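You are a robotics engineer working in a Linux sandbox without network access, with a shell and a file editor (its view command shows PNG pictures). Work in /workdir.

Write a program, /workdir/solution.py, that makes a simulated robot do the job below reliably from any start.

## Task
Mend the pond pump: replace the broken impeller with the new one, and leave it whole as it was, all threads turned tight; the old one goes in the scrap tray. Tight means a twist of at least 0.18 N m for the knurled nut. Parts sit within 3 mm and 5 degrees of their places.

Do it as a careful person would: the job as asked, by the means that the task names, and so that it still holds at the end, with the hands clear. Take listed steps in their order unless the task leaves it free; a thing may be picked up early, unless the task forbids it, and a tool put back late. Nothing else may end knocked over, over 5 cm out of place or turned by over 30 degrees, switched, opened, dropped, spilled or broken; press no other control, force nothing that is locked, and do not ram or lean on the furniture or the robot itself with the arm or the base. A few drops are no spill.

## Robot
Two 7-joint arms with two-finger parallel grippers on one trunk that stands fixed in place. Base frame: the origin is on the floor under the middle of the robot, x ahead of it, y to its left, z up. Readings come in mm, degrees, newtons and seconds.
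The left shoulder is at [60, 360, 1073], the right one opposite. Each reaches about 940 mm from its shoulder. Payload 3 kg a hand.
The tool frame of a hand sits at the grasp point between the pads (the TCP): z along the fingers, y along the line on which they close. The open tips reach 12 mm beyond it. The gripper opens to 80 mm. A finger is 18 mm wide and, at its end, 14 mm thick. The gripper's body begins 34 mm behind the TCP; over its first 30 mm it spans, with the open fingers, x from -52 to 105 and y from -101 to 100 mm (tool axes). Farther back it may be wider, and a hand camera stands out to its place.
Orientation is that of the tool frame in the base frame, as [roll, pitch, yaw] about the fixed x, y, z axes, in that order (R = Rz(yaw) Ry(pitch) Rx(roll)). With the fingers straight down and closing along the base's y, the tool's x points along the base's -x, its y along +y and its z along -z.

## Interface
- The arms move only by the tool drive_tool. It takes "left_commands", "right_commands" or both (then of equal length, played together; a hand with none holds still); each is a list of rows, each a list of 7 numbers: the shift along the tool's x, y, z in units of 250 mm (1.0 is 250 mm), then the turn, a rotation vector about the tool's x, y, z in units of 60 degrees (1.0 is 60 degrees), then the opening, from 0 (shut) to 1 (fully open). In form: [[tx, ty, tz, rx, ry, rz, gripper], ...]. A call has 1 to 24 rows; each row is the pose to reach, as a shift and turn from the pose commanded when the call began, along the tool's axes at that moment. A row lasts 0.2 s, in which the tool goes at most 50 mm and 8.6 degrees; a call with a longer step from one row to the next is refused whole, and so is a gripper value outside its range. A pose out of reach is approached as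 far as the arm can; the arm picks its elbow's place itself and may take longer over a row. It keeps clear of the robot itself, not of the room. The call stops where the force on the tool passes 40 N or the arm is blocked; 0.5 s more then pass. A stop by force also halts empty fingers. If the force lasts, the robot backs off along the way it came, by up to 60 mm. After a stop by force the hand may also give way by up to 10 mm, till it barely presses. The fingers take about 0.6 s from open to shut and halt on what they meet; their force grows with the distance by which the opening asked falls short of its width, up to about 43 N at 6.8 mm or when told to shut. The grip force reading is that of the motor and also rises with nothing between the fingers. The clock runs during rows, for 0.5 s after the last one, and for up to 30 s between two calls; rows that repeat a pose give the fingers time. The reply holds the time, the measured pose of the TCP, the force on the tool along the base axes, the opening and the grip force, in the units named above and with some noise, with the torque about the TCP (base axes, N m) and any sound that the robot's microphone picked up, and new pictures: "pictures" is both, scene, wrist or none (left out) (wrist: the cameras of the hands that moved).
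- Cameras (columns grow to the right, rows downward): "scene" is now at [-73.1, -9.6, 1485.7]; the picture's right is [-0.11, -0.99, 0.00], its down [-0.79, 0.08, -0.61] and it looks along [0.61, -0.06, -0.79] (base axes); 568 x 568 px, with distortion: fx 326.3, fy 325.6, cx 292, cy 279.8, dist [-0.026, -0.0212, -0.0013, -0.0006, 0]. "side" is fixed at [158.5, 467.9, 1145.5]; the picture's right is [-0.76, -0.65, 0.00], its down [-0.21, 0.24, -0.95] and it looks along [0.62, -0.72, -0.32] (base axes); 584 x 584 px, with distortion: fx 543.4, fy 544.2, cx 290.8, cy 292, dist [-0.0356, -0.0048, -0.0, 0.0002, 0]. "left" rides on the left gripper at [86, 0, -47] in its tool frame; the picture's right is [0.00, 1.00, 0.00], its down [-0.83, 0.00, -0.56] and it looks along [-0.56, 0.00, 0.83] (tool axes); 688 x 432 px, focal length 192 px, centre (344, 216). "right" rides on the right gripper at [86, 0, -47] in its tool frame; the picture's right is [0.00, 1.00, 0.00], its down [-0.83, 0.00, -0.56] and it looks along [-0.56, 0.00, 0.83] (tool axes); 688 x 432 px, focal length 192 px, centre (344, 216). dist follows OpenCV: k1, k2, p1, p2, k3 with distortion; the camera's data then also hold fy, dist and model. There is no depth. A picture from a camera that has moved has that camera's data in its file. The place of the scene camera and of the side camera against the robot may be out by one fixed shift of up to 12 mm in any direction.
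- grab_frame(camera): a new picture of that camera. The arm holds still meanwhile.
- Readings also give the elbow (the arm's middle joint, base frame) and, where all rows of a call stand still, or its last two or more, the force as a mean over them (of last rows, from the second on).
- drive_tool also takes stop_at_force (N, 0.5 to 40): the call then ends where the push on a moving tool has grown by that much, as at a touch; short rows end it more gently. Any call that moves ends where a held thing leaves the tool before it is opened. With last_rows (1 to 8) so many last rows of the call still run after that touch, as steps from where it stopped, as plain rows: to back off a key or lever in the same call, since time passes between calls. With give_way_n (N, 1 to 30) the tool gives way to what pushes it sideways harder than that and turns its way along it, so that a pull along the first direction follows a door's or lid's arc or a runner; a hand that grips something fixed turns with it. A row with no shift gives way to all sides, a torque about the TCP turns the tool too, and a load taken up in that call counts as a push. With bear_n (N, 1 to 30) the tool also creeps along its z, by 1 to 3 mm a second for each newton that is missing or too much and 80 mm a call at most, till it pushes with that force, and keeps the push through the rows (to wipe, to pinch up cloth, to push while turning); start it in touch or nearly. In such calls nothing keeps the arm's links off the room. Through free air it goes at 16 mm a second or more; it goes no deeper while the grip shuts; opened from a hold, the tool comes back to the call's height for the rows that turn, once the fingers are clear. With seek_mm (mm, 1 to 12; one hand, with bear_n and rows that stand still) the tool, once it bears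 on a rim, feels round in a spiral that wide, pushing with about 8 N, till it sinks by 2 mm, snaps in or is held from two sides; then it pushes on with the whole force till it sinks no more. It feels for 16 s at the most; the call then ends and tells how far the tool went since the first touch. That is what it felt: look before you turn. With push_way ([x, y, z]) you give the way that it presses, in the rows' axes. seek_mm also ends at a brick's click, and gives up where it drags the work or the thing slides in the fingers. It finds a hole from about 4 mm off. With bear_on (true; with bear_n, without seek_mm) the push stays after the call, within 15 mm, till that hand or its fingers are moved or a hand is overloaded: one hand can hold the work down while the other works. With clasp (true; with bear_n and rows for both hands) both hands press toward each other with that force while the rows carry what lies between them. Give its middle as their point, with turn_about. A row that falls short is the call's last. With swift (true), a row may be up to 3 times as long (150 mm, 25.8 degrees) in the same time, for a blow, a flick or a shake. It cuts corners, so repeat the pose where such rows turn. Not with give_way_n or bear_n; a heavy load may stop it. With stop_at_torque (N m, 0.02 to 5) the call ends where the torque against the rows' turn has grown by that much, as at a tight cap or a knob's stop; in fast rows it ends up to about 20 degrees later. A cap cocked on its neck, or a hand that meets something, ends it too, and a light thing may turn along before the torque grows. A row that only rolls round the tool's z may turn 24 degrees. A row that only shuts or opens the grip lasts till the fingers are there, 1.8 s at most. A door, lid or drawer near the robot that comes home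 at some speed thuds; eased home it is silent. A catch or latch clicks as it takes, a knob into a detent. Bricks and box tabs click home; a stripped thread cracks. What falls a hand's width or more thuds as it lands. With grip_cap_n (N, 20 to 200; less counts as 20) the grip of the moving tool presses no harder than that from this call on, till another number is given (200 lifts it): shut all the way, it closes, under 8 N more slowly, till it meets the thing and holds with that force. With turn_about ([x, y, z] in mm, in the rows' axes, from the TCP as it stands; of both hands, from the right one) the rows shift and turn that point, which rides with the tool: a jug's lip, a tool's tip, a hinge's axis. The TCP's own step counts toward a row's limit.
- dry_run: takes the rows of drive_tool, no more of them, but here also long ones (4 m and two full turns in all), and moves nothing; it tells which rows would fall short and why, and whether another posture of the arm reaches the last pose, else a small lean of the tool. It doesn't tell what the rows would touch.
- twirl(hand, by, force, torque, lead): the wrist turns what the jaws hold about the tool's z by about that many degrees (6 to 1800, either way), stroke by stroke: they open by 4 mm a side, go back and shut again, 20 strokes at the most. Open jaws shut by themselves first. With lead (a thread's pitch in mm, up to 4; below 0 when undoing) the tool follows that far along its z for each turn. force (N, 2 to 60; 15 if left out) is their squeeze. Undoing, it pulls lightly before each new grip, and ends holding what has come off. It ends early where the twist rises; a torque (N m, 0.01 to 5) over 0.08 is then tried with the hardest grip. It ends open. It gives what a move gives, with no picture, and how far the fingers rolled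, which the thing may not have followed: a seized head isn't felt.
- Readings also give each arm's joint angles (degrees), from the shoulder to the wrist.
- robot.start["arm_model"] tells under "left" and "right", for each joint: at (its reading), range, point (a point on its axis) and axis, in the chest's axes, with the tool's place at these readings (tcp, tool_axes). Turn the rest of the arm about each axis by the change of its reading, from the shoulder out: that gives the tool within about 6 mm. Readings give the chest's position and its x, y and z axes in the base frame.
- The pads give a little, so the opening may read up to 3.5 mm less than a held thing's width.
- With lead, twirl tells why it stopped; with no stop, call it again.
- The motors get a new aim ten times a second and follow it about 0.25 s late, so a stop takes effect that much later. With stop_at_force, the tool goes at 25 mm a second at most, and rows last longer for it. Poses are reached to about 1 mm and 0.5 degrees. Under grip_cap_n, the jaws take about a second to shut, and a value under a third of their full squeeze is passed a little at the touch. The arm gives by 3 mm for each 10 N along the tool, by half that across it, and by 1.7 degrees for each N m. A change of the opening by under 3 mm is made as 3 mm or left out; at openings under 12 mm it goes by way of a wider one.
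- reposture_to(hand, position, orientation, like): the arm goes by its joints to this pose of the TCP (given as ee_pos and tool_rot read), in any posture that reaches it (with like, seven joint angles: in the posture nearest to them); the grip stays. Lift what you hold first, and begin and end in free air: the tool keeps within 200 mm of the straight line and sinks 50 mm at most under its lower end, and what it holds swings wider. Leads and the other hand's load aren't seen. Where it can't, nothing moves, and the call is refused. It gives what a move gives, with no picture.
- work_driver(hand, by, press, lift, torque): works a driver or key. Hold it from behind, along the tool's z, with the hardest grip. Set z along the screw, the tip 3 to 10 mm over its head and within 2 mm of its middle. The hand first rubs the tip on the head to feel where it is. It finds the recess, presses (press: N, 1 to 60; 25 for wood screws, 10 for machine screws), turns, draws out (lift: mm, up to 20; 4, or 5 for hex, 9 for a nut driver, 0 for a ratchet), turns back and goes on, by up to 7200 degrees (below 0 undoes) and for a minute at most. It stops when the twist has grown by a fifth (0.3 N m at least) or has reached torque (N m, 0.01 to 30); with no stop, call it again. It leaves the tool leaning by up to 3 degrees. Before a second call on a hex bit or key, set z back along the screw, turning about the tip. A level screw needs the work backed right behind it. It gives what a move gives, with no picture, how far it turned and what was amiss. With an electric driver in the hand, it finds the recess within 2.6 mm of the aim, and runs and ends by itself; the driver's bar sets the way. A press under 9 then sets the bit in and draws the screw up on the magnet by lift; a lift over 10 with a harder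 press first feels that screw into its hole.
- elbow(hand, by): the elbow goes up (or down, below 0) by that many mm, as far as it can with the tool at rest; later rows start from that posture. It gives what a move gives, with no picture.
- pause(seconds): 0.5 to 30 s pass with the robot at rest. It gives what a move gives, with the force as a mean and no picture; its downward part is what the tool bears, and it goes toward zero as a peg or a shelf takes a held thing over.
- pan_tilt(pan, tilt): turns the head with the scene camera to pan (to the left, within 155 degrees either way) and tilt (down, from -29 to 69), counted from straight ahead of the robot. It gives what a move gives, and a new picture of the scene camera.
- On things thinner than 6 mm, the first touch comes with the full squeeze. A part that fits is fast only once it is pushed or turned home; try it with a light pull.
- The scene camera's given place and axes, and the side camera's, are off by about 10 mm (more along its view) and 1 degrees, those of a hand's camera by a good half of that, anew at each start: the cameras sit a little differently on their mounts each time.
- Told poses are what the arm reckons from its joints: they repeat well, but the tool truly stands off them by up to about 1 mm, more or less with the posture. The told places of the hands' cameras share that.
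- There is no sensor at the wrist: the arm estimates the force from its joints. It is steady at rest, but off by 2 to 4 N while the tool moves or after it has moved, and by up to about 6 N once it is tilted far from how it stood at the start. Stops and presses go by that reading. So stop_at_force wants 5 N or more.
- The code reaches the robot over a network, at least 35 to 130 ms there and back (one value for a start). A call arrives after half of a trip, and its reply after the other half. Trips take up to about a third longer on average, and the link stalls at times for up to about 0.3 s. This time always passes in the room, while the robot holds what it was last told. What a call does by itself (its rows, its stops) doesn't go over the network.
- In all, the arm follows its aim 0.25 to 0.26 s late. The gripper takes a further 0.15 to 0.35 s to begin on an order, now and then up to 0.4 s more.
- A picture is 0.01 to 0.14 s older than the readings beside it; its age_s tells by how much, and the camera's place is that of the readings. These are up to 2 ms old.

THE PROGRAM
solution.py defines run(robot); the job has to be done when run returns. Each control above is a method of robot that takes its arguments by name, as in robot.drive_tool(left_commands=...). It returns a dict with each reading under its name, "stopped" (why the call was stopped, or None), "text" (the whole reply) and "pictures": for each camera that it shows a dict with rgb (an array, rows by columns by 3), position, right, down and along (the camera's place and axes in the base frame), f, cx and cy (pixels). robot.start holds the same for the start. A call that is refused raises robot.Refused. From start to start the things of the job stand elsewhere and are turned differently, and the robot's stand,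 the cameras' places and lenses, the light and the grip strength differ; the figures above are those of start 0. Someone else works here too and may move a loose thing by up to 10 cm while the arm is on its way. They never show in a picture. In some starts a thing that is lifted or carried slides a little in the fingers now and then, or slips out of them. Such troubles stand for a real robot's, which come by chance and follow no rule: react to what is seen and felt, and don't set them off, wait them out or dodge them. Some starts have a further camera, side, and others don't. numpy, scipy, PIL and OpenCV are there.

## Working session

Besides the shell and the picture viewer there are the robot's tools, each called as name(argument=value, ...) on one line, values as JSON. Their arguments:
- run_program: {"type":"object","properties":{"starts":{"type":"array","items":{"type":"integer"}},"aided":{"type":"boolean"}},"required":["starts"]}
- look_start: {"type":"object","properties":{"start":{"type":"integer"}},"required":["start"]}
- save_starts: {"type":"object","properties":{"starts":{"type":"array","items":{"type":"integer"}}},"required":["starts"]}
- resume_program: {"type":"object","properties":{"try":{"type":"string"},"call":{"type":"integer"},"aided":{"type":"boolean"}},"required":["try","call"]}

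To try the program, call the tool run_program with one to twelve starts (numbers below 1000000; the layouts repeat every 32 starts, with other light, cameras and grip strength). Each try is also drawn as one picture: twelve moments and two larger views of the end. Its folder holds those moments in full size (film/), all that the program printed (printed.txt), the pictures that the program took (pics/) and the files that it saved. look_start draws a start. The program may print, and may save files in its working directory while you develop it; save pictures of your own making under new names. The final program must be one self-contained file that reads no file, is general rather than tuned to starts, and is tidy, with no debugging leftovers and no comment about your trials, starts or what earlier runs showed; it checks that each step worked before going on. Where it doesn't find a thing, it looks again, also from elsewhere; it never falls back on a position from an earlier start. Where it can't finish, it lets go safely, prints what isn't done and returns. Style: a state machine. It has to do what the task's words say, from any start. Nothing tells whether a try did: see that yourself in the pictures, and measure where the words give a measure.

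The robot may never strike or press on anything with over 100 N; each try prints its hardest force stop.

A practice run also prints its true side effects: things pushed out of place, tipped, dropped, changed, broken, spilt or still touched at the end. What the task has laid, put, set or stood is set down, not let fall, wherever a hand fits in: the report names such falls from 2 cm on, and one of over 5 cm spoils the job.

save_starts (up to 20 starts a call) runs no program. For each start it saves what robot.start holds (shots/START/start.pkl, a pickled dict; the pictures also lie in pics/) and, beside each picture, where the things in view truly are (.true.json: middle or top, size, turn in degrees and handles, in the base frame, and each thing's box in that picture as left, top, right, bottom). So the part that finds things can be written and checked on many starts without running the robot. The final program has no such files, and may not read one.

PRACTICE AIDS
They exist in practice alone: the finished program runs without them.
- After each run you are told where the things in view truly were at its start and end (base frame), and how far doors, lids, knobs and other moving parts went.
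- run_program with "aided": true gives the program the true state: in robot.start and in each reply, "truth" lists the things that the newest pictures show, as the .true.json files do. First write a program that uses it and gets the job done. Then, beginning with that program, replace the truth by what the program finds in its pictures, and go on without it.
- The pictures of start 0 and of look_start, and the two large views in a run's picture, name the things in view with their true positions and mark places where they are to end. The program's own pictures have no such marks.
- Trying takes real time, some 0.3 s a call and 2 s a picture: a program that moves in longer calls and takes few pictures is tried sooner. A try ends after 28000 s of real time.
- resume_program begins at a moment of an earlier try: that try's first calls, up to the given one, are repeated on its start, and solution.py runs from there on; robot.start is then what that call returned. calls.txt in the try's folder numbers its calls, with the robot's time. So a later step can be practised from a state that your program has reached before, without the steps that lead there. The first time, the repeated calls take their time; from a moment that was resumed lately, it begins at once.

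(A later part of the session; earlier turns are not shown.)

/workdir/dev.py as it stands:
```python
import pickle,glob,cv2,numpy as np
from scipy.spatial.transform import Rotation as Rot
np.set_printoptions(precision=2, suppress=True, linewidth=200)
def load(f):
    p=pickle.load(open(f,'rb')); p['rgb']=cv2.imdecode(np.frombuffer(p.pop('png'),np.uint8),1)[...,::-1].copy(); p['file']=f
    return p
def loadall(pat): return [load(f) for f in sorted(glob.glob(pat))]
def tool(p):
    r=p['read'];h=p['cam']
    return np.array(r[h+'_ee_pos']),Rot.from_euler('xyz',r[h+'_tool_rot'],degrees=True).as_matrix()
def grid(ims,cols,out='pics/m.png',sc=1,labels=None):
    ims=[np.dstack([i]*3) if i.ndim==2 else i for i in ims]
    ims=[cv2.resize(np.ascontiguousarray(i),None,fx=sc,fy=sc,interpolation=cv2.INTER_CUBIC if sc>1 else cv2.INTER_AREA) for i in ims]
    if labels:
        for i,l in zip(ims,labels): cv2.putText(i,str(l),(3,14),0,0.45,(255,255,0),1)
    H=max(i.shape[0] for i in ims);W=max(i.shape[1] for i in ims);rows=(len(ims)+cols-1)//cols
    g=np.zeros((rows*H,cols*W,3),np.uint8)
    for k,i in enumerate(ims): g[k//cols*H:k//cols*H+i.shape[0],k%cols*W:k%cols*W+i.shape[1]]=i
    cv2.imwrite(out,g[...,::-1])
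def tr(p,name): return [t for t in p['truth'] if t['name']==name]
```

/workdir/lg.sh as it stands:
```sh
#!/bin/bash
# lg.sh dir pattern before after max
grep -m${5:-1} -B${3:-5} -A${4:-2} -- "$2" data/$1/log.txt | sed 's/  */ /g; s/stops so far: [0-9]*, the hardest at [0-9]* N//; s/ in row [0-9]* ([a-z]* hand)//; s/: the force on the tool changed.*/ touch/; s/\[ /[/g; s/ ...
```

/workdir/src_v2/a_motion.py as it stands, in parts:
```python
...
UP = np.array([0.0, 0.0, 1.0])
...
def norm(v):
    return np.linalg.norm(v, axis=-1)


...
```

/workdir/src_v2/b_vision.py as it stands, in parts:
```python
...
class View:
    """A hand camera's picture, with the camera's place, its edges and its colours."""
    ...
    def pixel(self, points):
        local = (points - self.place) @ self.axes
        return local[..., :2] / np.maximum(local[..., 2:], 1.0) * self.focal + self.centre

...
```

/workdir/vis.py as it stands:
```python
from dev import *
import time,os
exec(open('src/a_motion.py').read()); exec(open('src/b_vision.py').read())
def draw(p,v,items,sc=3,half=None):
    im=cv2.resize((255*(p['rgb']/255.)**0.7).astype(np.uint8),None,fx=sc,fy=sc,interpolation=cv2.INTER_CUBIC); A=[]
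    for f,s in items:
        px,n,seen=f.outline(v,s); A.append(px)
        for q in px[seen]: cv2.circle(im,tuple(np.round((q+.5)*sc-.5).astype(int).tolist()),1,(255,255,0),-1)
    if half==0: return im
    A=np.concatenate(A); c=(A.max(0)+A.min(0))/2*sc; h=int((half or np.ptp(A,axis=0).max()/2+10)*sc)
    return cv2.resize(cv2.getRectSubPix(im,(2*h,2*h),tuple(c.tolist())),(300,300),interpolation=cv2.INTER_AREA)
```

View /workdir/runs/017_start40/film.png

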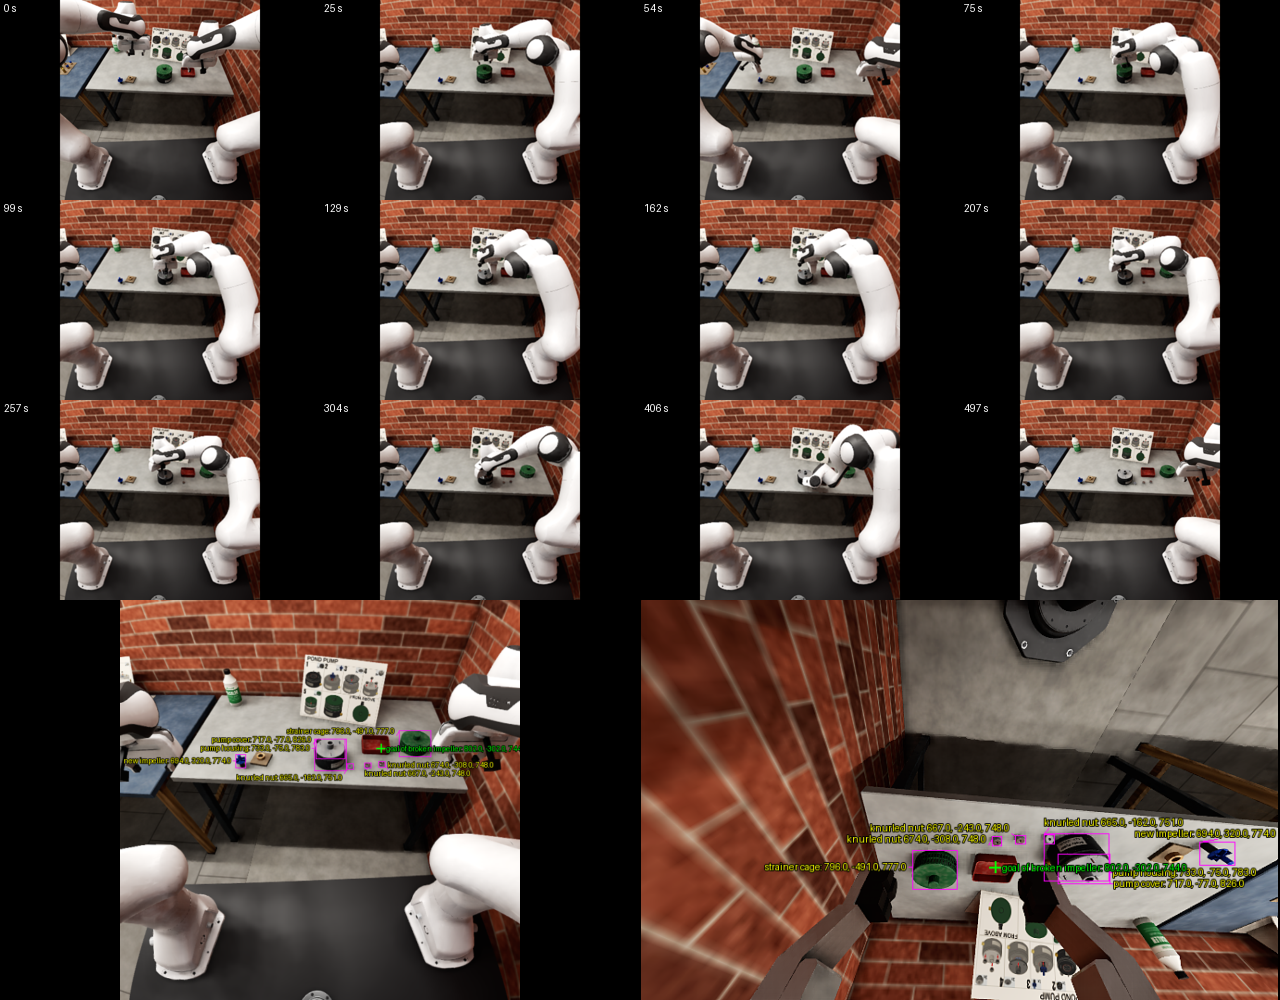

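```bash
cd /workdir && W=330 ./lg.sh 017_start40 '^217 ' 0 40; echo; W=300 ./lg.sh 017_start39 'the hardest' 8 8
```

```text
217 473s r tidy_up.set_aside.use.unwind [595.9 -164.8 990 19.8 0.1] F [1.8 0.6 -1.7] T -0.09 g 49.1 q [21.6 9 -1.6 119.6 0.4 51.5 -0.1]
 = free_spot knurled nut [650 -412 740 0 0.]
 = plan_move knurled nut cost 587 grip [658.9 -162.5 756.5 170.5 40.] leave [650.1 -412.3 756 110.5 -5.] stance [650 -412 740 110.5 0.]
218 476s r tidy_up.set_aside.pick.reach_round.look.travel [595.8 -165.3 990.2 149.6 -0.1] F [0.3 -0.3 -0.2] T 0.03 g 64.0
219 478s r tidy_up.set_aside.pick.reach_round.look.travel [630.4 -158.1 791.2 171 40.1] F [0.9 0.2 -1.7] T -0.16 g 64.0
 pic 33 pump housing [733, -75, 783] y-59 t0; pump cover [717, -77, 826] y-59 t0
 = find glinting 0.77[669.8 -163.3 744.9 172 45.] 0.77[669.7 -163.6 744.9 170.9 45.] 0.37[658.7 -168.3 744.9 332.2 45.]
 = sight knurled nut table [669.8 -163.3 744.9 172 45.]
 = plan_move knurled nut cost 573 grip [660.2 -162 756.1 -8 -24.] leave [649 -411.9 755.7 -8 13.] stance [650 -412 741 172 8.]
220 482s r tidy_up.set_aside.pick.reach_round.look.travel [630.4 -157.5 889.7 36.5 -0.2] F [-0.1 -0.4 -1.] T 0.01 g 64.0
221 484s r tidy_up.set_aside.pick.reach_round.look.travel [642.2 -159.5 809.5 -8.1 -24.] F [-0.6 -1 0.6] T -0.23 g 64.0  stopped: the force on the tool passed its limit at 105 N (the readings are from after the stop); the command
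 pic 34 
!! Trying to undo the nuts: the right hand did not get through.
222 486s r free_hand.jaws [642 -159.5 810.1 -8.1 -24.1] F [-0.5 -2.6 2.5] T -0.13 g 71.8 
223 487s r free_hand [628.1 -156.8 840.7 -8 -24.] F [1.6 -0.5 -1.5] T -0.14 g 72.2 
 = free_spot knurled nut [650 -412 740 0 0.]
 = plan_move knurled nut cost 568 grip [660.2 -162 756.1 -8 -24.] leave [649 -411.9 755.7 -8 13.] stance [650 -412 741 172 8.]
224 488s r tidy_up.set_aside.pick.reach_round.look.travel [641.9 -158.1 809.1 -8 -24.] F [1.6 -0.4 0.5] T -0.08 g 64.0  stopped: the force on the tool passed its limit at 90 N (the readings are from after the stop); the commande
 pic 35 pump housing [733, -75, 783] y-60 t0; pump cover [717, -77, 826] y-60 t0
!! Trying to undo the nuts: the right hand did not get through.
225 489s r free_hand.jaws [641.4 -158.5 810.2 -8 -24.1] F [0.2 -0.2 0.6] T -0.11 g 71.8 
226 490s r free_hand [628.3 -156.4 840.3 -8 -24.] F [0.5 0.8 -0.4] T -0.04 g 71.8 
 = free_spot knurled nut [650 -412 740 0 0.]
 = plan_move knurled nut cost 568 grip [660.2 -162 756.1 -8 -24.] leave [649 -411.9 755.7 -8 13.] stance [650 -412 741 172 8.]
227 492s r tidy_up.set_aside.pick.reach_round.look.travel [642.3 -160 808.9 -7.8 -24.1] F [0.9 -0.3 0.3] T -0.09 g 63.6  stopped: the force on the tool passed its limit at 48 N (the readings are from after the stop); the commande
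 pic 36 
!! Trying to undo the nuts: the right hand did not get through.
228 495s r withdraw.rest.travel [596.3 -164.1 991 19.8 0.4] F [1.4 0.5 -1.3] T 0.03 g 64.0 
229 497s r withdraw.rest.unwind [369.2 -419.9 1059.5 0.1 -0.2] F [0.3 0.7 -0.9] T 0.14 g 64.0  q [-11.2 -43 0.2 159 0.1 63.7 -11.1]
!! Not done: undo the nuts; take the cover off; put the broken impeller in the tray; seat the new impeller; seat the cover; turn the nuts tight; slide the pump back to its place; press the cage on

469 902s r cage_on.install.pick.reach_round.look.travel [817.7 -435.7 851.8 180.1 0.4] F [-1.7 -0.1 0.7] T 0.07 g 63.8
 pic 62 
 = find green 0.84[819 -435.7 740 0 0.]
 = sight strainer cage table [819 -435.7 740 0 0.]
 = plan_move strainer cage cost 0 grip [819 -435.7 809 180 0.] leave [756.8 -33.7 871 180 0.] stance [756.8 -33.7 802 0 0.]
470 904s r cage_on.install.pick.reach_round [819.2 -435.3 838 180.1 0.4] F [-1.5 0.7 1.7] T 0.2 g 63.8
471 906s r cage_on.install.pick.reach_round [819 -435.7 807.4 180.1 0.4] F [-2.2 -1.3 -0.3] T 0.26 g 63.8
 = plan_move strainer cage cost 0 grip [819 -435.7 809 180 0.] leave [756.8 -33.7 871 180 0.] stance [756.8 -33.7 802 0 0.]
472 907s r cage_on.install.pick.shut_on.jaws [819.2 -435.4 807.3 180.1 0.4] F [-0.7 1.3 0.2] T 0.13 g 31.9  stopped: the force on the tool passed its limit at 40 N (the readings are from after the stop); the commande
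473 912s r cage_on.install.bring_over.travel [757.5 -33.7 922.8 180 0.1] F [-1.8 -0.3 -0.7] T 0.06 g 31.9 
474 913s r cage_on.install [757.4 -33.4 914.1 180 0.1] F [-1.5 -0.2 -0.4] T 0.2 g 31.6 
475 917s r cage_on.install.feel_down.rise [758.2 -33 872.2 180 0.2] F [-3.4 -0.8 2.8] T 0.06 g 31.6  stopped touch
476 918s r cage_on.install.let_go.jaws [757.8 -34.1 870.7 180 0.2] F [-2.3 2.2 0.] T 0.11 g 55.7 
477 920s r cage_on.install.let_go [757.2 -33.6 902.8 180 0.3] F [-1.6 -0.5 0.5] T -0.01 g 55.7 
478 921s r cage_on.feel_top.jaws [757.1 -33.6 902.6 180 0.2] F [-1.8 -0.5 0.2] T -0.01 g 0.0 
479 922s r cage_on.feel_top [757 -33.7 899.3 180 0.2] F [-1.4 -0.7 2.2] T 0.14 g 0.0 
480 923s r cage_on.feel_top.feel_down.rise [757.4 -33.3 890.5 180 0.2] F [-1.9 0.5 1.6] T 0.16 g 0.0  stopped touch
```

```bash
cd /workdir && W=210 ./lg.sh 017_start37 '!! Trying to turn the nuts tight: the knurled nut slipped' 6 125 | grep -v "= find\| pic [0-9]* $"
```

```text
 = plan_move knurled nut cost 5 grip [610.4 228.6 758 55.4 0.] leave [695.7 416.5 840.1 85.4 0.] stance [695.7 416.5 822.1 -19.6 0.]
317 648s l nuts_on.install.pick.reach_round [611.3 228.3 787.1 55.6 -0.5] F [-0.6 0.7 1.5] T 0.14 g 41.0
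318 650s l nuts_on.install.pick.reach_round [611.6 228.4 756.5 55.6 -0.5] F [-2.6 0.7 0.1] T 0.0 g 41.0
 = plan_move knurled nut cost 4 grip [610.4 228.6 758 55.4 0.] leave [695.7 416.5 840.1 85.4 0.] stance [695.7 416.5 822.1 -19.6 0.]
319 652s l nuts_on.install.pick.shut_on.jaws [611.4 228.2 756.7 55.1 -0.5] F [-2 0.6 -1.1] T 0.12 g 24.8
320 654s l nuts_on.install.bring_over.travel [651.5 320.1 856.6 69.8 0.] F [-3 -0.5 0.4] T -0.16 g 9.7 stopped: the held thing left the tool; the commanded pose is now the measured one
!! Trying to turn the nuts tight: the knurled nut slipped out of the fingers.
321 655s l free_hand.jaws [651.4 319.8 856.5 69.8 -0.1] F [-3.2 -0.1 0.7] T -0.16 g 17.3
322 656s l free_hand [650.6 319.1 891.8 69.8 0.] F [-0.4 -0.3 0.1] T -0.08 g 17.3
323 658s l tidy_up.locate.look_round.look.travel [650.8 320.2 919 46.2 -0.4] F [-1.5 -0.3 0.1] T -0.05 g 80.1
324 660s l tidy_up.locate.look_round.look.travel [650.9 320.3 919.3 -54 -0.8] F [-1.7 0.6 2.] T -0.05 g 80.1
 = hunt glinting 0.76[615 341.9 738.2 0 0.] 0.76[615.1 341.9 738.1 0 0.] 0.67[615.3 342.1 758.5 0 180.]
325 682s l tidy_up.locate.look_round.look.travel [615 341.6 908.5 -52.1 -0.8] F [-0.8 0.7 0.9] T 0.16 g 80.1 cpu 20.4
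326 684s l tidy_up.locate.look_round.look.travel [614.8 342.4 908.4 48.1 -0.3] F [-0.9 1 0.3] T -0.07 g 80.1
 = hunt glinting 0.64[615.8 342.5 738.6 0 0.] 0.64[615.8 342.5 738.9 0 0.] 0.62[623.4 335.9 741.1 135.9 43.6]
 = locate knurled nut table [615.8 342.5 740 0 0.]
 = free_spot knurled nut [674 204 740 0 0.]
 = plan_move knurled nut cost 219 grip [615.8 342.5 758 -165 42.] leave [674 204 758 -165 42.] stance [674 204 740 0 0.]
327 708s l tidy_up.set_aside.pick.reach_round.look.travel [614.9 341.8 908.7 -165.5 0.7] F [-0.3 1.1 1.5] T -0.04 g 63.9 cpu 21.2
328 712s l tidy_up.set_aside.pick.reach_round.look.travel [588.1 334.2 790.7 -164.8 42.7] F [-3.1 -2 -0.4] T 0.11 g 63.9
 = sight knurled nut table [612.2 341.1 740 0 0.]
 = plan_move knurled nut cost 175 grip [612.2 341.1 758 -165 36.] leave [674 204 758 -135 36.] stance [674 204 740 30 0.]
329 713s l tidy_up.set_aside.pick.reach_round [595.8 336.2 782 -164.7 36.8] F [-3.3 0 -0.6] T 0.07 g 41.0
330 715s l tidy_up.set_aside.pick.reach_round [613.8 340.2 758.1 -164.7 36.8] F [-2.4 -2.4 2.6] T 0.16 g 41.0
 = plan_move knurled nut cost 175 grip [612.2 341.1 758 -165 36.] leave [674 204 758 -135 36.] stance [674 204 740 30 0.]
331 717s l tidy_up.set_aside.pick.shut_on.jaws [613.7 340 758.1 -164.7 36.8] F [-2.1 -2.2 3.1] T 0.16 g 25.0
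332 720s l tidy_up.set_aside.put.bring_over.travel [676.4 204.3 771.3 -134.5 36.4] F [-1.3 -1.6 -1.6] T -0.17 g 24.7
333 722s l tidy_up.set_aside.put.feel_down.rise [677.3 204.2 757.8 -134.5 36.4] F [-2.2 -3.3 -0.4] T 0.01 g 24.7 stopped touch
334 723s l tidy_up.set_aside.put.let_go.jaws [676.3 203.9 757.6 -134.5 36.4] F [-1.9 -3.2 0.1] T 0.02 g 32.6
335 724s l tidy_up.set_aside.put.let_go [662.8 191.6 783.5 -134.5 36.4] F [-2.7 -1.4 0.5] T -0.06 g 32.6
===== nuts_on after call 335
336 727s l nuts_on.install.measure_pump.look_at_pump.look_round.look.travel [705.1 366.7 884.8 -164.6 0.6] F [-2.1 1.9 0.2] T 0.11 g 79.9
 pic 57 knurled nut [678, 205, 748] y95 t180
337 730s l nuts_on.install.measure_pump.look_at_pump.look_round.look.travel [705.1 366.5 884.9 -44.3 -0.9] F [-1.2 0.3 -0.3] T -0.08 g 79.9
338 732s l nuts_on.install.measure_pump.look_at_pump.look_round.look.travel [705.5 366.8 885.4 75.5 0.1] F [-2.6 0.3 0.2] T 0.0 g 79.9
 = look_at_pump [705.2 366.2] -19.0
 = plan_move knurled nut cost 5 grip [674 204 758 75 0.] leave [695.5 416.3 840.1 75 0.] stance [695.5 416.3 822.1 30 0.]
339 735s l nuts_on.install.pick.reach_round.look.travel [675.3 203.7 803.3 75.2 -0.] F [-3.1 0.8 1.5] T 0.05 g 63.9
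 = sight knurled nut table [675.1 193.2 740 30 0.]
 = plan_move knurled nut cost 0 grip [675.1 193.2 758 75 0.] leave [695.5 416.3 840.1 75 0.] stance [695.5 416.3 822.1 30 0.]
340 737s l nuts_on.install.pick.reach_round.look.travel [676.2 192.7 803.1 75.2 0.] F [-1.2 -0.3 -0.4] T 0.07 g 63.9
 = sight knurled nut table [675.4 192.1 740 30 0.]
 = plan_move knurled nut cost 0 grip [675.4 192.1 758 75 0.] leave [695.5 416.3 840.1 75 0.] stance [695.5 416.3 822.1 30 0.]
341 739s l nuts_on.install.pick.reach_round [675.6 191.5 788 75.2 -0.] F [-1.6 -1.1 1.7] T -0.03 g 41.0
342 740s l nuts_on.install.pick.reach_round [676.8 191.8 757.6 75.1 -0.] F [-2.9 0.9 2.3] T 0.08 g 41.0
 = plan_move knurled nut cost 0 grip [675.4 192.1 758 75 0.] leave [695.5 416.3 840.1 75 0.] stance [695.5 416.3 822.1 30 0.]
343 743s l nuts_on.install.pick.shut_on.jaws [676.6 191.8 757.6 75.1 -0.] F [-3 0.9 2.2] T 0.07 g 0.0
!! Trying to turn the nuts tight: the fingers missed the knurled nut.
344 744s l free_hand.jaws [676.6 191.8 757.7 75.1 -0.] F [-3.1 0.8 2.4] T 0.08 g 8.0
345 745s l free_hand [676.1 191.5 793.7 75.1 -0.] F [-1.6 0.3 0.2] T 0.0 g 8.0
===== nuts_on after call 345
346 748s l nuts_on.install.measure_pump.look_at_pump.look_round.look.travel [704.9 366.3 884.4 75.2 0.1] F [-1.4 0.2 0.3] T -0.01 g 80.1
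 pic 62 knurled nut [683, 213, 748] y85 t180
347 750s l nuts_on.install.measure_pump.look_at_pump.look_round.look.travel [704.8 366.4 884.5 -44.3 -0.8] F [-2.2 -0.2 0.7] T 0.01 g 80.1
348 753s l nuts_on.install.measure_pump.look_at_pump.look_round.look.travel [705.2 365.8 884.8 -164.5 0.6] F [-0.9 -0.6 0.] T 0.04 g 80.1
 = look_at_pump [705.5 366.1] -19.0
 = plan_move knurled nut cost 37 grip [675.4 192.1 758 60 0.] leave [695.8 416.2 840.1 60 0.] stance [695.8 416.2 822.1 30 0.]
349 758s l nuts_on.install.pick.reach_round.look.travel [676.3 191.4 803.2 60 -0.3] F [-1.3 0.2 -1.1] T 0.03 g 63.9
!! Trying to turn the nuts tight: the knurled nut is not where it was.
350 759s l free_hand.jaws [676.3 191.5 803.3 60 -0.3] F [-1.2 0.2 -1.] T 0.03 g 72.1
351 760s l free_hand [676 191.8 838.9 60 -0.3] F [-1.5 -0.6 2.5] T -0.06 g 72.1
352 762s l tidy_up.locate.look_round.look.travel [675.6 192.7 832.2 34.8 -0.5] F [-2.2 0.1 0.9] T 0.01 g 80.1
353 765s l tidy_up.locate.look_round.look.travel [675.1 191.7 831.9 -65.3 -0.6] F [-1.7 -0.5 1.4] T 0.09 g 80.1
 = hunt glinting 0.60[682.7 213.2 757.8 0 180.] 0.56[685.6 215.5 745 220.6 48.3] 0.54[687.9 206.8 745.3 135.8 41.4]
 = locate knurled nut table [682.7 213.2 756.6 0 180.]
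===== nuts_on after call 353
 = free_spot knurled nut [570 548 740 0 0.]
 = plan_move knurled nut cost 503 grip [688.4 203.4 756.4 -60 44.] leave [571.9 544.8 767.8 -60 -28.] stance [570 548 757 -60 108.]
354 795s l nuts_on.install.set_aside.pick.reach_round.look.travel [704.6 175.6 789.4 -59.4 43.6] F [-0.9 -1.9 0.4] T -0.02 g 63.9 cpu 27.2
 = sight knurled nut table [683.4 211.8 756.6 0 180.]
 = plan_move knurled nut cost 503 grip [689.1 202 756.4 -60 44.] leave [571.9 544.8 767.8 -60 -28.] stance [570 548 757 -60 108.]
355 797s l nuts_on.install.set_aside.pick.reach_round [700 183.8 778.1 -59.4 43.6] F [-1.4 -1.4 0.4] T -0.23 g 41.0
356 799s l nuts_on.install.set_aside.pick.reach_round [690.2 201.9 757.1 -59.4 43.6] F [-1.3 -1.2 2.3] T -0.08 g 41.0
 = plan_move knurled nut cost 503 grip [689.1 202 756.4 -60 44.] leave [571.9 544.8 767.8 -60 -28.] stance [570 548 757 -60 108.]
357 802s l nuts_on.install.set_aside.pick.shut_on.jaws [690.2 201.7 756.2 -59.4 43.6] F [-0.9 -0.8 2.] T -0.09 g 0.0
!! Trying to turn the nuts tight: the fingers missed the knurled nut.
358 803s l free_hand.jaws [690.2 201.6 756.4 -59.4 43.6] F [-1 -0.5 1.8] T -0.08 g 8.0
359 804s l free_hand [702.4 181 781.6 -59.4 43.5] F [-2 -1.9 0.3] T -0.33 g 8.0
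===== nuts_on after call 359
 = free_spot knurled nut [570 548 740 0 0.]
 = plan_move knurled nut cost 507 grip [679.8 208.2 756.1 45 -24.] leave [568.6 546.6 761.7 45 48.] stance [570 548 757 225 108.]
360 811s l nuts_on.install.set_aside.pick.reach_round.look.travel [667.2 195.7 797 45 -24.4] F [-3.1 0.3 -0.2] T -0.15 g 64.1 cpu 2.0
 = sight knurled nut table [679.9 223.6 756.6 0 180.]
 = plan_move knurled nut cost 504 grip [676.3 219.9 756.1 45 -24.] leave [568.6 546.6 761.7 45 48.] stance [570 548 757 225 108.]
361 814s l nuts_on.install.set_aside.pick.reach_round.look.travel [663.7 206.6 796.8 45 -24.4] F [-2.5 -1.6 0.5] T 0.03 g 64.1
 = sight knurled nut table [680.2 223.4 756.6 0 180.]
 = plan_move knurled nut cost 504 grip [676.5 219.8 756.1 45 -24.] leave [568.6 546.6 761.7 45 48.] stance [570 548 757 225 108.]
362 816s l nuts_on.install.set_aside.pick.reach_round [669 211 783.5 44.9 -24.4] F [-3.8 -1.9 1.4] T 0.04 g 41.1
363 818s l nuts_on.install.set_aside.pick.reach_round [677.7 219.2 756 44.9 -24.4] F [-2.6 -0.1 1.] T 0.06 g 41.1
 = plan_move knurled nut cost 504 grip [676.5 219.8 756.1 45 -24.] leave [568.6 546.6 761.7 45 48.] stance [570 548 757 225 108.]
364 820s l nuts_on.install.set_aside.pick.shut_on.jaws [677.7 219.2 756 44.9 -24.4] F [-2.7 0 0.9] T 0.05 g 24.3
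365 824s l nuts_on.install.set_aside.put.bring_over.travel [570.3 546.3 770 44 47.6] F [-1.6 0.3 -0.8] T 0.09 g 24.3
366 826s l nuts_on.install.set_aside.put.feel_down.rise [570.5 546.6 758.7 44 47.6] F [-2.5 1 -0.2] T 0.23 g 24.3 stopped touch
367 828s l nuts_on.install.set_aside.put.let_go.jaws [570.5 546.6 758.8 44 47.6] F [-2.5 1 -0.3] T 0.21 g 33.3
368 829s l nuts_on.install.set_aside.put.let_go [587.6 563 780.2 44 47.6] F [-1.3 0.3 0.2] T 0.15 g 33.3
369 832s l nuts_on.install.set_aside.locate.look_round.look.travel [562.9 540.6 832.4 69.5 0.1] F [-2.7 -0.1 0.6] T 0.02 g 79.7
 pic 71 knurled nut [582, 556, 748] y-154 t0
370 834s l nuts_on.install.set_aside.locate.look_round.look.travel [563.2 540.3 832.4 -30.4 -0.7] F [-1 0.4 -0.3] T 0.03 g 79.7
```

```bash
cd /workdir && grep -n "strainer cage \[.*\] y\|heard" data/017_start48/log.txt | sed 's/  */ /g' | grep -o "^[0-9]*\|strainer cage \[[^;]*\|heard.*" | paste - - ; W=200 ./lg.sh 017_start43 '===== cover_on' 0 75 | grep -v "= find\|= plan_move\| pic [0-9]* $\|stroke" | head -60
```

```text
4	strainer cage [677, -50, 840] y-85 t0
63	heard: pop
71	strainer cage [578, -444, 777] y-84 t0
676	heard: snap
===== cover_on after call 215
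216 444s l cover_on.install.measure_pump.look_at_pump.look_round.look.travel [726.4 161 884.5 -181.6 0.1] F [0 0.2 -0.7] T -0.03 g 80.0 hardest press of base, trunk or arm so far: 57 N stops so far: 2
 pic 34 new impeller [726, 161, 796] y49 t0
217 447s l cover_on.install.measure_pump.look_at_pump.look_round.look.travel [726.5 161.3 885 -61.6 0.2] F [-0.9 -0.9 -1.3] T 0.1 g 80.0 hardest press of base, trunk or arm so far: 57 N stops so far: 
218 449s l cover_on.install.measure_pump.look_at_pump.look_round.look.travel [726.3 161 884.9 58.4 -0.3] F [-0.4 0.3 -0.3] T 0.1 g 80.0 hardest press of base, trunk or arm so far: 57 N stops so far: 2
 = look_at_pump [726.6 161.3] 22.6
219 454s l cover_on.install.pick.reach_round.look.travel [785.9 356.1 809.3 -97 0.3] F [-0.5 0.2 -0.4] T 0.1 g 64.0 hardest press of base, trunk or arm so far: 57 N stops so far: 2
 = sight pump cover table [786.7 356.5 740 22.8 0.]
220 455s l cover_on.install.pick.reach_round [786.7 356.8 794.2 -97 0.3] F [0.5 -0.4 0.1] T 0.13 g 52.0 hardest press of base, trunk or arm so far: 57 N stops so far: 2
221 457s l cover_on.install.pick.reach_round [786.4 356.7 764.8 -97 0.3] F [0 -0.5 -0.3] T 0.05 g 52.0 hardest press of base, trunk or arm so far: 57 N stops so far: 2
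222 458s l cover_on.install.pick.shut_on.jaws [786.4 356.8 764.7 -97 0.3] F [-0.6 -0.1 1.] T 0.12 g 28.6 hardest press of base, trunk or arm so far: 57 N stops so far: 2
223 461s l cover_on.install.bring_over.travel [726.4 161 867.6 -97.4 0.3] F [-0.1 -0.1 -0.5] T 0.14 g 28.6 hardest press of base, trunk or arm so far: 57 N stops so far: 2
224 463s l cover_on.install [726.5 161.5 859.4 -97.4 0.3] F [0.1 0.1 0.4] T 0.09 g 28.6 hardest press of base, trunk or arm so far: 57 N stops so far: 2
225 465s l cover_on.install.feel_down.rise [727.3 161.6 834.8 -97.4 0.3] F [-2.2 0.4 -0.7] T 0.1 g 28.6 hardest press of base, trunk or arm so far: 57 N stops so far: 2 stopped touch
226 466s l cover_on.install.let_go.jaws [727.2 161.6 834.8 -97.4 0.3] F [-2 0.3 -0.5] T 0.12 g 43.4 hardest press of base, trunk or arm so far: 57 N stops so far: 2
227 468s l cover_on.install.let_go [726 162.2 866.6 -97.4 0.3] F [-1.4 -0.2 -0.9] T 0.0 g 43.4 hardest press of base, trunk or arm so far: 57 N stops so far: 2
228 469s l cover_on.check_seat.feel_top.jaws [726 162.1 867 -97.4 0.3] F [-1.5 -0.3 -1.1] T -0.01 g 0.0 hardest press of base, trunk or arm so far: 57 N stops so far: 2
229 470s l cover_on.check_seat.feel_top [726.3 161.1 865.8 -97.4 0.3] F [-1.3 0.2 -0.5] T 0.07 g 0.0 hardest press of base, trunk or arm so far: 57 N stops so far: 2
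230 472s l cover_on.check_seat.feel_top.feel_down.rise [726.5 161.2 854.1 -97.4 0.3] F [-1.8 -1.5 0.5] T 0.18 g 0.0 hardest press of base, trunk or arm so far: 57 N stops so far: 2 stopped touch
 = feel_top pump cover 0.1
231 472s l cover_on.check_seat.rise [726.2 160.9 868.7 -97.4 0.3] F [-0.7 -1.4 -1.2] T -0.08 g 0.0 hardest press of base, trunk or arm so far: 57 N stops so far: 2
===== nuts_on after call 231
232 474s l nuts_on.install.measure_pump.look_at_pump.look_round.look.travel [726.2 161.4 884.5 -181.8 -0.2] F [-1.1 1.6 -0.9] T 0.1 g 80.0 hardest press of base, trunk or arm so far: 57 N stops so far
 pic 38 pump cover [728, 162, 826] y-97 t0
233 477s l nuts_on.install.measure_pump.look_at_pump.look_round.look.travel [726.7 161.1 885.3 -61.5 0.2] F [-1 0.8 -1.9] T 0.24 g 80.0 hardest press of base, trunk or arm so far: 57 N stops so far: 2
234 479s l nuts_on.install.measure_pump.look_at_pump.look_round.look.travel [726.2 160.8 884.8 58.4 -0.2] F [-0.7 1.5 0.] T 0.02 g 80.0 hardest press of base, trunk or arm so far: 57 N stops so far: 2
 = look_at_pump [727.3 161.3] 22.2
235 483s l nuts_on.install.pick.reach_round.look.travel [650.1 307.9 803.5 -67.2 0.2] F [-1.5 1.2 0.6] T 0.15 g 64.0 hardest press of base, trunk or arm so far: 57 N stops so far: 2
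 = sight knurled nut table [650.2 307.6 740 -37.2 0.]
236 485s l nuts_on.install.pick.reach_round [650 307.9 788.4 -67.2 0.2] F [-1.4 1.1 -0.4] T 0.11 g 41.0 hardest press of base, trunk or arm so far: 57 N stops so far: 2
237 486s l nuts_on.install.pick.reach_round [649.8 308.4 758.7 -67.2 0.2] F [-0.4 1.3 0.1] T 0.22 g 41.0 hardest press of base, trunk or arm so far: 57 N stops so far: 2
238 488s l nuts_on.install.pick.shut_on.jaws [649.9 308.4 758.7 -67.2 0.2] F [-0.3 1.4 0.] T 0.22 g 24.8 hardest press of base, trunk or arm so far: 57 N stops so far: 2
239 491s l nuts_on.install.bring_over.travel [775.1 181 857.5 -127.3 0.2] F [-1.3 -0.6 -1.] T -0.21 g 24.8 hardest press of base, trunk or arm so far: 57 N stops so far: 2
240 492s l nuts_on.install [775.2 181.1 849.7 -127.3 0.2] F [-1.9 -0.4 0.4] T 0.17 g 24.8 hardest press of base, trunk or arm so far: 57 N stops so far: 2
241 494s l nuts_on.install.feel_down.rise [774.9 181.2 843.7 -127.3 0.2] F [-2.3 -0.5 -0.2] T 0.23 g 24.8 hardest press of base, trunk or arm so far: 57 N stops so far: 2 stopped touch
242 495s l nuts_on.install.feel_down.rise [774.8 181.2 843.3 -127.3 0.2] F [-1.6 -0.4 -0.4] T 0.03 g 24.8 hardest press of base, trunk or arm so far: 57 N stops so far: 2 stopped touch
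243 500s l nuts_on.install [774.4 181.4 840.5 -127.4 0.2] F [-1 -0.1 0.5] T 0.16 g 24.8 the left tool went since the first touch: [0.0, 0.0, -0.1] hardest press of base, trunk or arm so far: 57 N stop
244 501s l nuts_on.install.feel_down.rise [774.4 181.4 840.5 -127.4 0.2] F [0.1 -0.5 -0.4] T 0.15 g 24.8 hardest press of base, trunk or arm so far: 57 N stops so far: 2 stopped touch
245 503s l nuts_on.install.let_go.jaws [774.3 181.5 840.4 -127.4 0.3] F [-0.1 -0.9 -0.4] T 0.07 g 32.8 hardest press of base, trunk or arm so far: 57 N stops so far: 2
246 504s l nuts_on.install.let_go [774.4 181.5 871.5 -127.4 0.3] F [0.3 0.4 -2.4] T 0.16 g 32.8 hardest press of base, trunk or arm so far: 57 N stops so far: 2
247 506s l nuts_on.screw_down.reach_round_nut.reach_round.look.travel [774.9 181.2 873.3 14.7 -0.5] F [-0.6 0.2 -0.6] T -0.02 g 63.8 hardest press of base, trunk or arm so far: 57 N stops so far: 2
248 508s l nuts_on.screw_down.reach_round_nut.reach_round.look.travel [774.3 180.9 885.3 84.9 0.2] F [-0.7 1.8 -0.7] T -0.18 g 63.8 hardest press of base, trunk or arm so far: 57 N stops so far: 2
 pic 42 pump housing [741, 153, 783] y-97 t0; new impeller [727, 161, 796] y49 t0; pump cover [728, 162, 826] y-98 t0; knurled nut [774, 181, 830] y126 t0
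 = sight knurled nut pump [774.1 181.7 822.1 -97.2 0.]
249 509s l nuts_on.screw_down.reach_round_nut.reach_round [773.9 182 869.7 84.8 0.2] F [-1.2 0 1.1] T 0.27 g 32.8 hardest press of base, trunk or arm so far: 57 N stops so far: 2
250 511s l nuts_on.screw_down.reach_round_nut.reach_round [774.2 181.7 839.7 84.8 0.2] F [-0.6 1 -1.5] T 0.15 g 32.8 hardest press of base, trunk or arm so far: 57 N stops so far: 2
```

```bash
cd /workdir && cat > crop2.py <<'EOF'
from vis import *
def crop(p,c,half=28,size=200,items=()):
    v=View(p,p['mount']); c=np.array(c,float); d=c-v.place; d/=norm(d)
    r=np.cross(d,UP); r/=norm(r); u=np.cross(d,r)
    g=np.linspace(-half,half,size); X=c+g[None,:,None]*r+g[:,None,None]*u
    uv=v.pixel(X).astype(np.float32); im=cv2.remap(p['rgb'],uv[...,0],uv[...,1],cv2.INTER_CUBIC)
    return (255*(im/255.)**0.7).astype(np.uint8)
def pic(d,n): return load(f'data/{d}/v{n:03d}.pkl')
EOF
python3 - <<'EOF'
from crop2 import *
L=[('017_start37',n,[616,342,748]) for n in (52,53,54,55,56)]+[('017_start37',n,[678,205,748]) for n in (60,61)]+[('017_start37',n,[683,213,748]) for n in (66,67,68)]+[('017_start37',n,[582,556,748]) for n in (71,72)]
L+=[('017_start40',n,[665,-162,751]) for n in (27,28,29)]+[('016_start2',n,[656,-76,748]) for n in (44,46,47)]
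grid([crop(pic(d,n),c) for d,n,c in L],6,labels=[f'{d[9:]} {n}' for d,n,c in L])
EOF
```

```text
(no output)
```

View /workdir/pics/m.png

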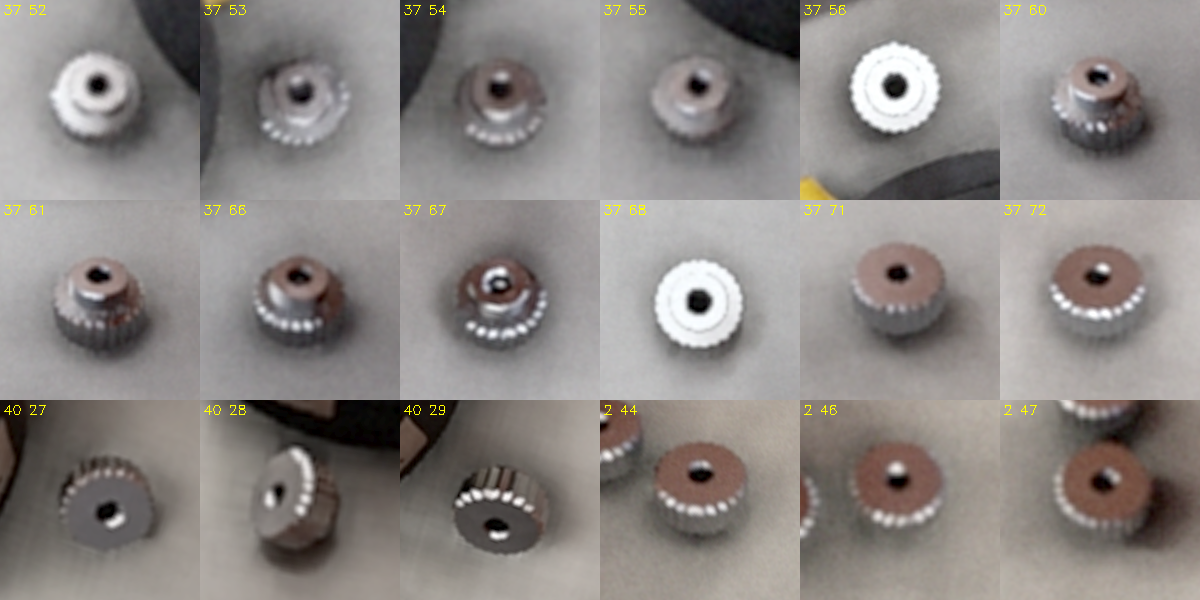

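```bash
cd /workdir && for d in data/016_* data/017_*; do b=$(basename $d); if grep -q "hardest press\|stops so far" $d/log.txt; then echo "--- $b"; grep -m1 -B4 -A5 "hardest press\|stops so far" $d/log.txt | sed 's/  */ /g' | cut -c1-330; grep -o "hardest press[^N]*N" $d/log.txt | uniq; fi; done; grep -l "contorted\|use.travel" data/01[67]*/log.txt
```

```text
--- 016_start13
===== survey after call 0
1 2s l survey.unwind [ 409.4 259.5 1059.9 -0.1 -24.1] F [-0.2 0.6 -0.8] T -0.14 g 80.0 q [ 29.6 -45.6 -13.3 166.7 -28.6 38.2 37.9]
2 3s l survey [ 409.6 259.5 1060. 0.1 -24.2] F [-0.4 0.1 -1.3] T -0.05 g 80.0
 pic 1 pump housing [726, 91, 783] y-80 t0; new impeller [707, 270, 774] y-64 t0; pump cover [710, 95, 826] y-80 t0; knurled nut [719, 45, 824] y-80 t0; knurled nut [749, 128, 824] y-80 t0; knurled nut [662, 112, 824] y-80 t0; strainer cage [710, 95, 840] y-80 t0; scrap tray [849, -148, 755] y-93 t0
3 6s r survey.unwind [ 414.3 -260.2 1061.3 0.1 -23.9] F [ 0.8 -0.8 4.2] T 0.05 g 80.0 the right forearm leant on something, up to 20 N stops so far: 1 stopped (right hand): the arm was blocked (forearm on something outside); the commanded pose is now the measured one q [ 28.9 -44.5 -12.8 165.8 -27.8 38.1 37.1]
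4 7s r survey [ 414.7 -260. 1061.6 -0.1 -23.7] F [ 0.2 -1.2 3. ] T -0.09 g 80.0 the right forearm leant on something, up to 23 N stops so far: 1
 pic 2 
 = find green 0.77[707.9 88.5 806.4 0. 0. ] 0.76[712.7 86.6 804.3 0. 0. ] 0.76[701. 91. 809.2 0. 0. ]
 = find green 0.66[717.4 96.3 792.5 0. 0. ] 0.64[722.5 101.5 790. 0. 0. ] 0.62[708.9 88.6 796.6 0. 0. ]
5 10s r survey.find_pump.unwind [ 369.5 -419.9 1059.8 -0.1 -0.2] F [-1.1 -0.2 3.4] T -0.1 g 80.0 the right forearm leant on something, up to 26 N stops so far: 1 q [-11.2 -42.9 0.2 158.9 0.3 63.8 -11.1]
--- 017_start33
===== survey after call 0
1 2s l survey.unwind [ 409.2 259.8 1060.2 0. -24.2] F [-0.2 -0.4 0.2] T 0.04 g 80.1 q [ 29.8 -45.8 -13.6 166.8 -28.6 38.1 37.8]
2 3s l survey [ 409.7 260.1 1060.2 0. -24. ] F [-0.5 -0.6 -0.1] T 0.05 g 80.1
 pic 1 pump housing [662, 134, 783] y-85 t0; new impeller [717, 352, 774] y-152 t0; pump cover [647, 140, 826] y-85 t0; knurled nut [651, 89, 824] y-85 t0; knurled nut [601, 162, 824] y-85 t0; strainer cage [647, 140, 840] y-85 t0; scrap tray [798, -65, 755] y-87 t0
3 6s r survey.unwind [ 410.6 -259.9 1060.4 0.1 -24.1] F [-0.8 3.2 0.7] T 0.03 g 80.1 the right forearm leant on something, up to 12 N stops so far: 1 stopped (right hand): the arm was blocked (forearm on something outside); the commanded pose is now the measured one q [ 29.7 -45.6 -13.6 166.6 -28.5 38. 37.6]
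4 7s r survey [ 410.3 -259.9 1060.3 0.1 -24.1] F [-1. 3.1 0.7] T 0.03 g 80.1 stops so far: 1
 pic 2 
 = find green 0.72[650. 148.5 786.8 0. 0. ] 0.71[648.2 149.1 787.6 0. 0. ] 0.56[634.1 155.7 796.7 0. 0. ]
 = find green 0.82[650.5 151.4 798.9 0. 0. ] 0.82[652.6 154.3 797.7 0. 0. ] 0.81[647.3 147.1 800.7 0. 0. ]
5 10s r survey.find_pump.unwind [ 370. -420.5 1060.4 0.1 -0.1] F [ 0.7 2.6 -0.6] T 0.15 g 80.1 stops so far: 1 q [-11.3 -42.8 0.4 158.7 0. 63.8 -11.1]
--- 017_start39
 = plan_move strainer cage cost 0 grip [ 819. -435.7 809. 180. 0. ] leave [756.8 -33.7 871. 180. 0. ] stance [756.8 -33.7 802. 0. 0. ]
470 904s r cage_on.install.pick.reach_round [ 819.2 -435.3 838. 180.1 0.4] F [-1.5 0.7 1.7] T 0.2 g 63.8
471 906s r cage_on.install.pick.reach_round [ 819. -435.7 807.4 180.1 0.4] F [-2.2 -1.3 -0.3] T 0.26 g 63.8
 = plan_move strainer cage cost 0 grip [ 819. -435.7 809. 180. 0. ] leave [756.8 -33.7 871. 180. 0. ] stance [756.8 -33.7 802. 0. 0. ]
472 907s r cage_on.install.pick.shut_on.jaws [ 819.2 -435.4 807.3 180.1 0.4] F [-0.7 1.3 0.2] T 0.13 g 31.9 stops so far: 1, the hardest at 40 N stopped in row 1 (right hand): the force on the tool passed its limit at 40 N (the readings are from after the stop); the commande
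473 912s r cage_on.install.bring_over.travel [757.5 -33.7 922.8 180. 0.1] F [-1.8 -0.3 -0.7] T 0.06 g 31.9 stops so far: 1, the hardest at 40 N
474 913s r cage_on.install [757.4 -33.4 914.1 180. 0.1] F [-1.5 -0.2 -0.4] T 0.2 g 31.6 stops so far: 1, the hardest at 40 N
475 917s r cage_on.install.feel_down.rise [758.2 -33. 872.2 180. 0.2] F [-3.4 -0.8 2.8] T 0.06 g 31.6 stops so far: 1, the hardest at 40 N stopped in row 18 (right hand): the force on the tool changed by as much as was asked; the commanded pose now lies on the row's li
476 918s r cage_on.install.let_go.jaws [757.8 -34.1 870.7 180. 0.2] F [-2.3 2.2 0. ] T 0.11 g 55.7 stops so far: 1, the hardest at 40 N
477 920s r cage_on.install.let_go [757.2 -33.6 902.8 180. 0.3] F [-1.6 -0.5 0.5] T -0.01 g 55.7 stops so far: 1, the hardest at 40 N
--- 017_start40
 = find glinting 0.77[ 669.8 -163.3 744.9 172. 45. ] 0.77[ 669.7 -163.6 744.9 170.9 45. ] 0.37[ 658.7 -168.3 744.9 332.2 45. ]
 = sight knurled nut table [ 669.8 -163.3 744.9 172. 45. ]
 = plan_move knurled nut cost 573 grip [ 660.2 -162. 756.1 -8. -24. ] leave [ 649. -411.9 755.7 -8. 13. ] stance [ 650. -412. 741. 172. 8.]
220 482s r tidy_up.set_aside.pick.reach_round.look.travel [ 630.4 -157.5 889.7 36.5 -0.2] F [-0.1 -0.4 -1. ] T 0.01 g 64.0
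221 484s r tidy_up.set_aside.pick.reach_round.look.travel [ 642.2 -159.5 809.5 -8.1 -24. ] F [-0.6 -1. 0.6] T -0.23 g 64.0 stops so far: 1, the hardest at 105 N stopped in row 8 (right hand): the force on the tool passed its limit at 105 N (the readings are from after the stop); the command
 pic 34 
!! Trying to undo the nuts: the right hand did not get through.
222 486s r free_hand.jaws [ 642. -159.5 810.1 -8.1 -24.1] F [-0.5 -2.6 2.5] T -0.13 g 71.8 stops so far: 1, the hardest at 105 N
223 487s r free_hand [ 628.1 -156.8 840.7 -8. -24. ] F [ 1.6 -0.5 -1.5] T -0.14 g 72.2 stops so far: 1, the hardest at 105 N
 = free_spot knurled nut [ 650. -412. 740. 0. 0.]
--- 017_start43
===== survey after call 0
1 2s l survey.unwind [ 409.6 259.6 1059.9 0.2 -24.1] F [-0.5 2. -1.8] T 0.02 g 80.0 q [ 29.9 -45.7 -13.9 166.7 -28.5 38.1 37.9]
2 3s l survey [ 410.1 259.9 1059.9 0.2 -23.9] F [-0.7 1.5 -2.2] T 0.04 g 80.0
 pic 1 pump housing [741, 152, 783] y-97 t0; new impeller [643, 499, 774] y49 t0; pump cover [727, 161, 826] y-97 t0; knurled nut [686, 191, 824] y-97 t0; strainer cage [727, 161, 840] y-97 t0; scrap tray [778, -61, 755] y-87 t0
3 5s r survey.unwind [ 424. -258.9 1068. -0.3 -23. ] F [-0.9 -0.2 0.2] T 0.1 g 80.0 the right forearm leant on something, up to 30 N stops so far: 1 stopped (right hand): the arm was blocked (forearm on something outside); the commanded pose is now the measured one q [ 29.2 -42.1 -12.5 163. -26.8 39.6 36.8]
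4 8s r survey [ 423.6 -259.5 1065.4 0.1 -23. ] F [ 0. -0.1 0. ] T 0.02 g 80.0 the right forearm leant on something, up to 58 N hardest press of base, trunk or arm so far: 57 N stops so far: 2 stopped in row 3 (right hand): the arm was blocked (forearm on something outside); the commanded pose is now the measured one
 pic 2 knurled nut [721, 110, 824] y-97 t0
 = find green 0.72[737.5 156.5 799.8 0. 0. ] 0.72[728.5 159. 803.7 0. 0. ] 0.71[726. 159.7 804.8 0. 0. ]
 = find green 0.75[745.5 175.6 794.6 0. 0. ] 0.74[749.1 179.6 792.9 0. 0. ] 0.73[740.6 170.3 797.1 0. 0. ]
5 10s r survey.find_pump.unwind [ 370.1 -419.7 1060.3 -0.2 0. ] F [ 0.6 -0.7 0.2] T -0.03 g 80.0 hardest press of base, trunk or arm so far: 57 N stops so far: 2 q [-11.2 -42.7 0.2 158.6 0.3 64.1 -11. ]
hardest press of base, trunk or arm so far: 57 N
data/017_start40/log.txt
```

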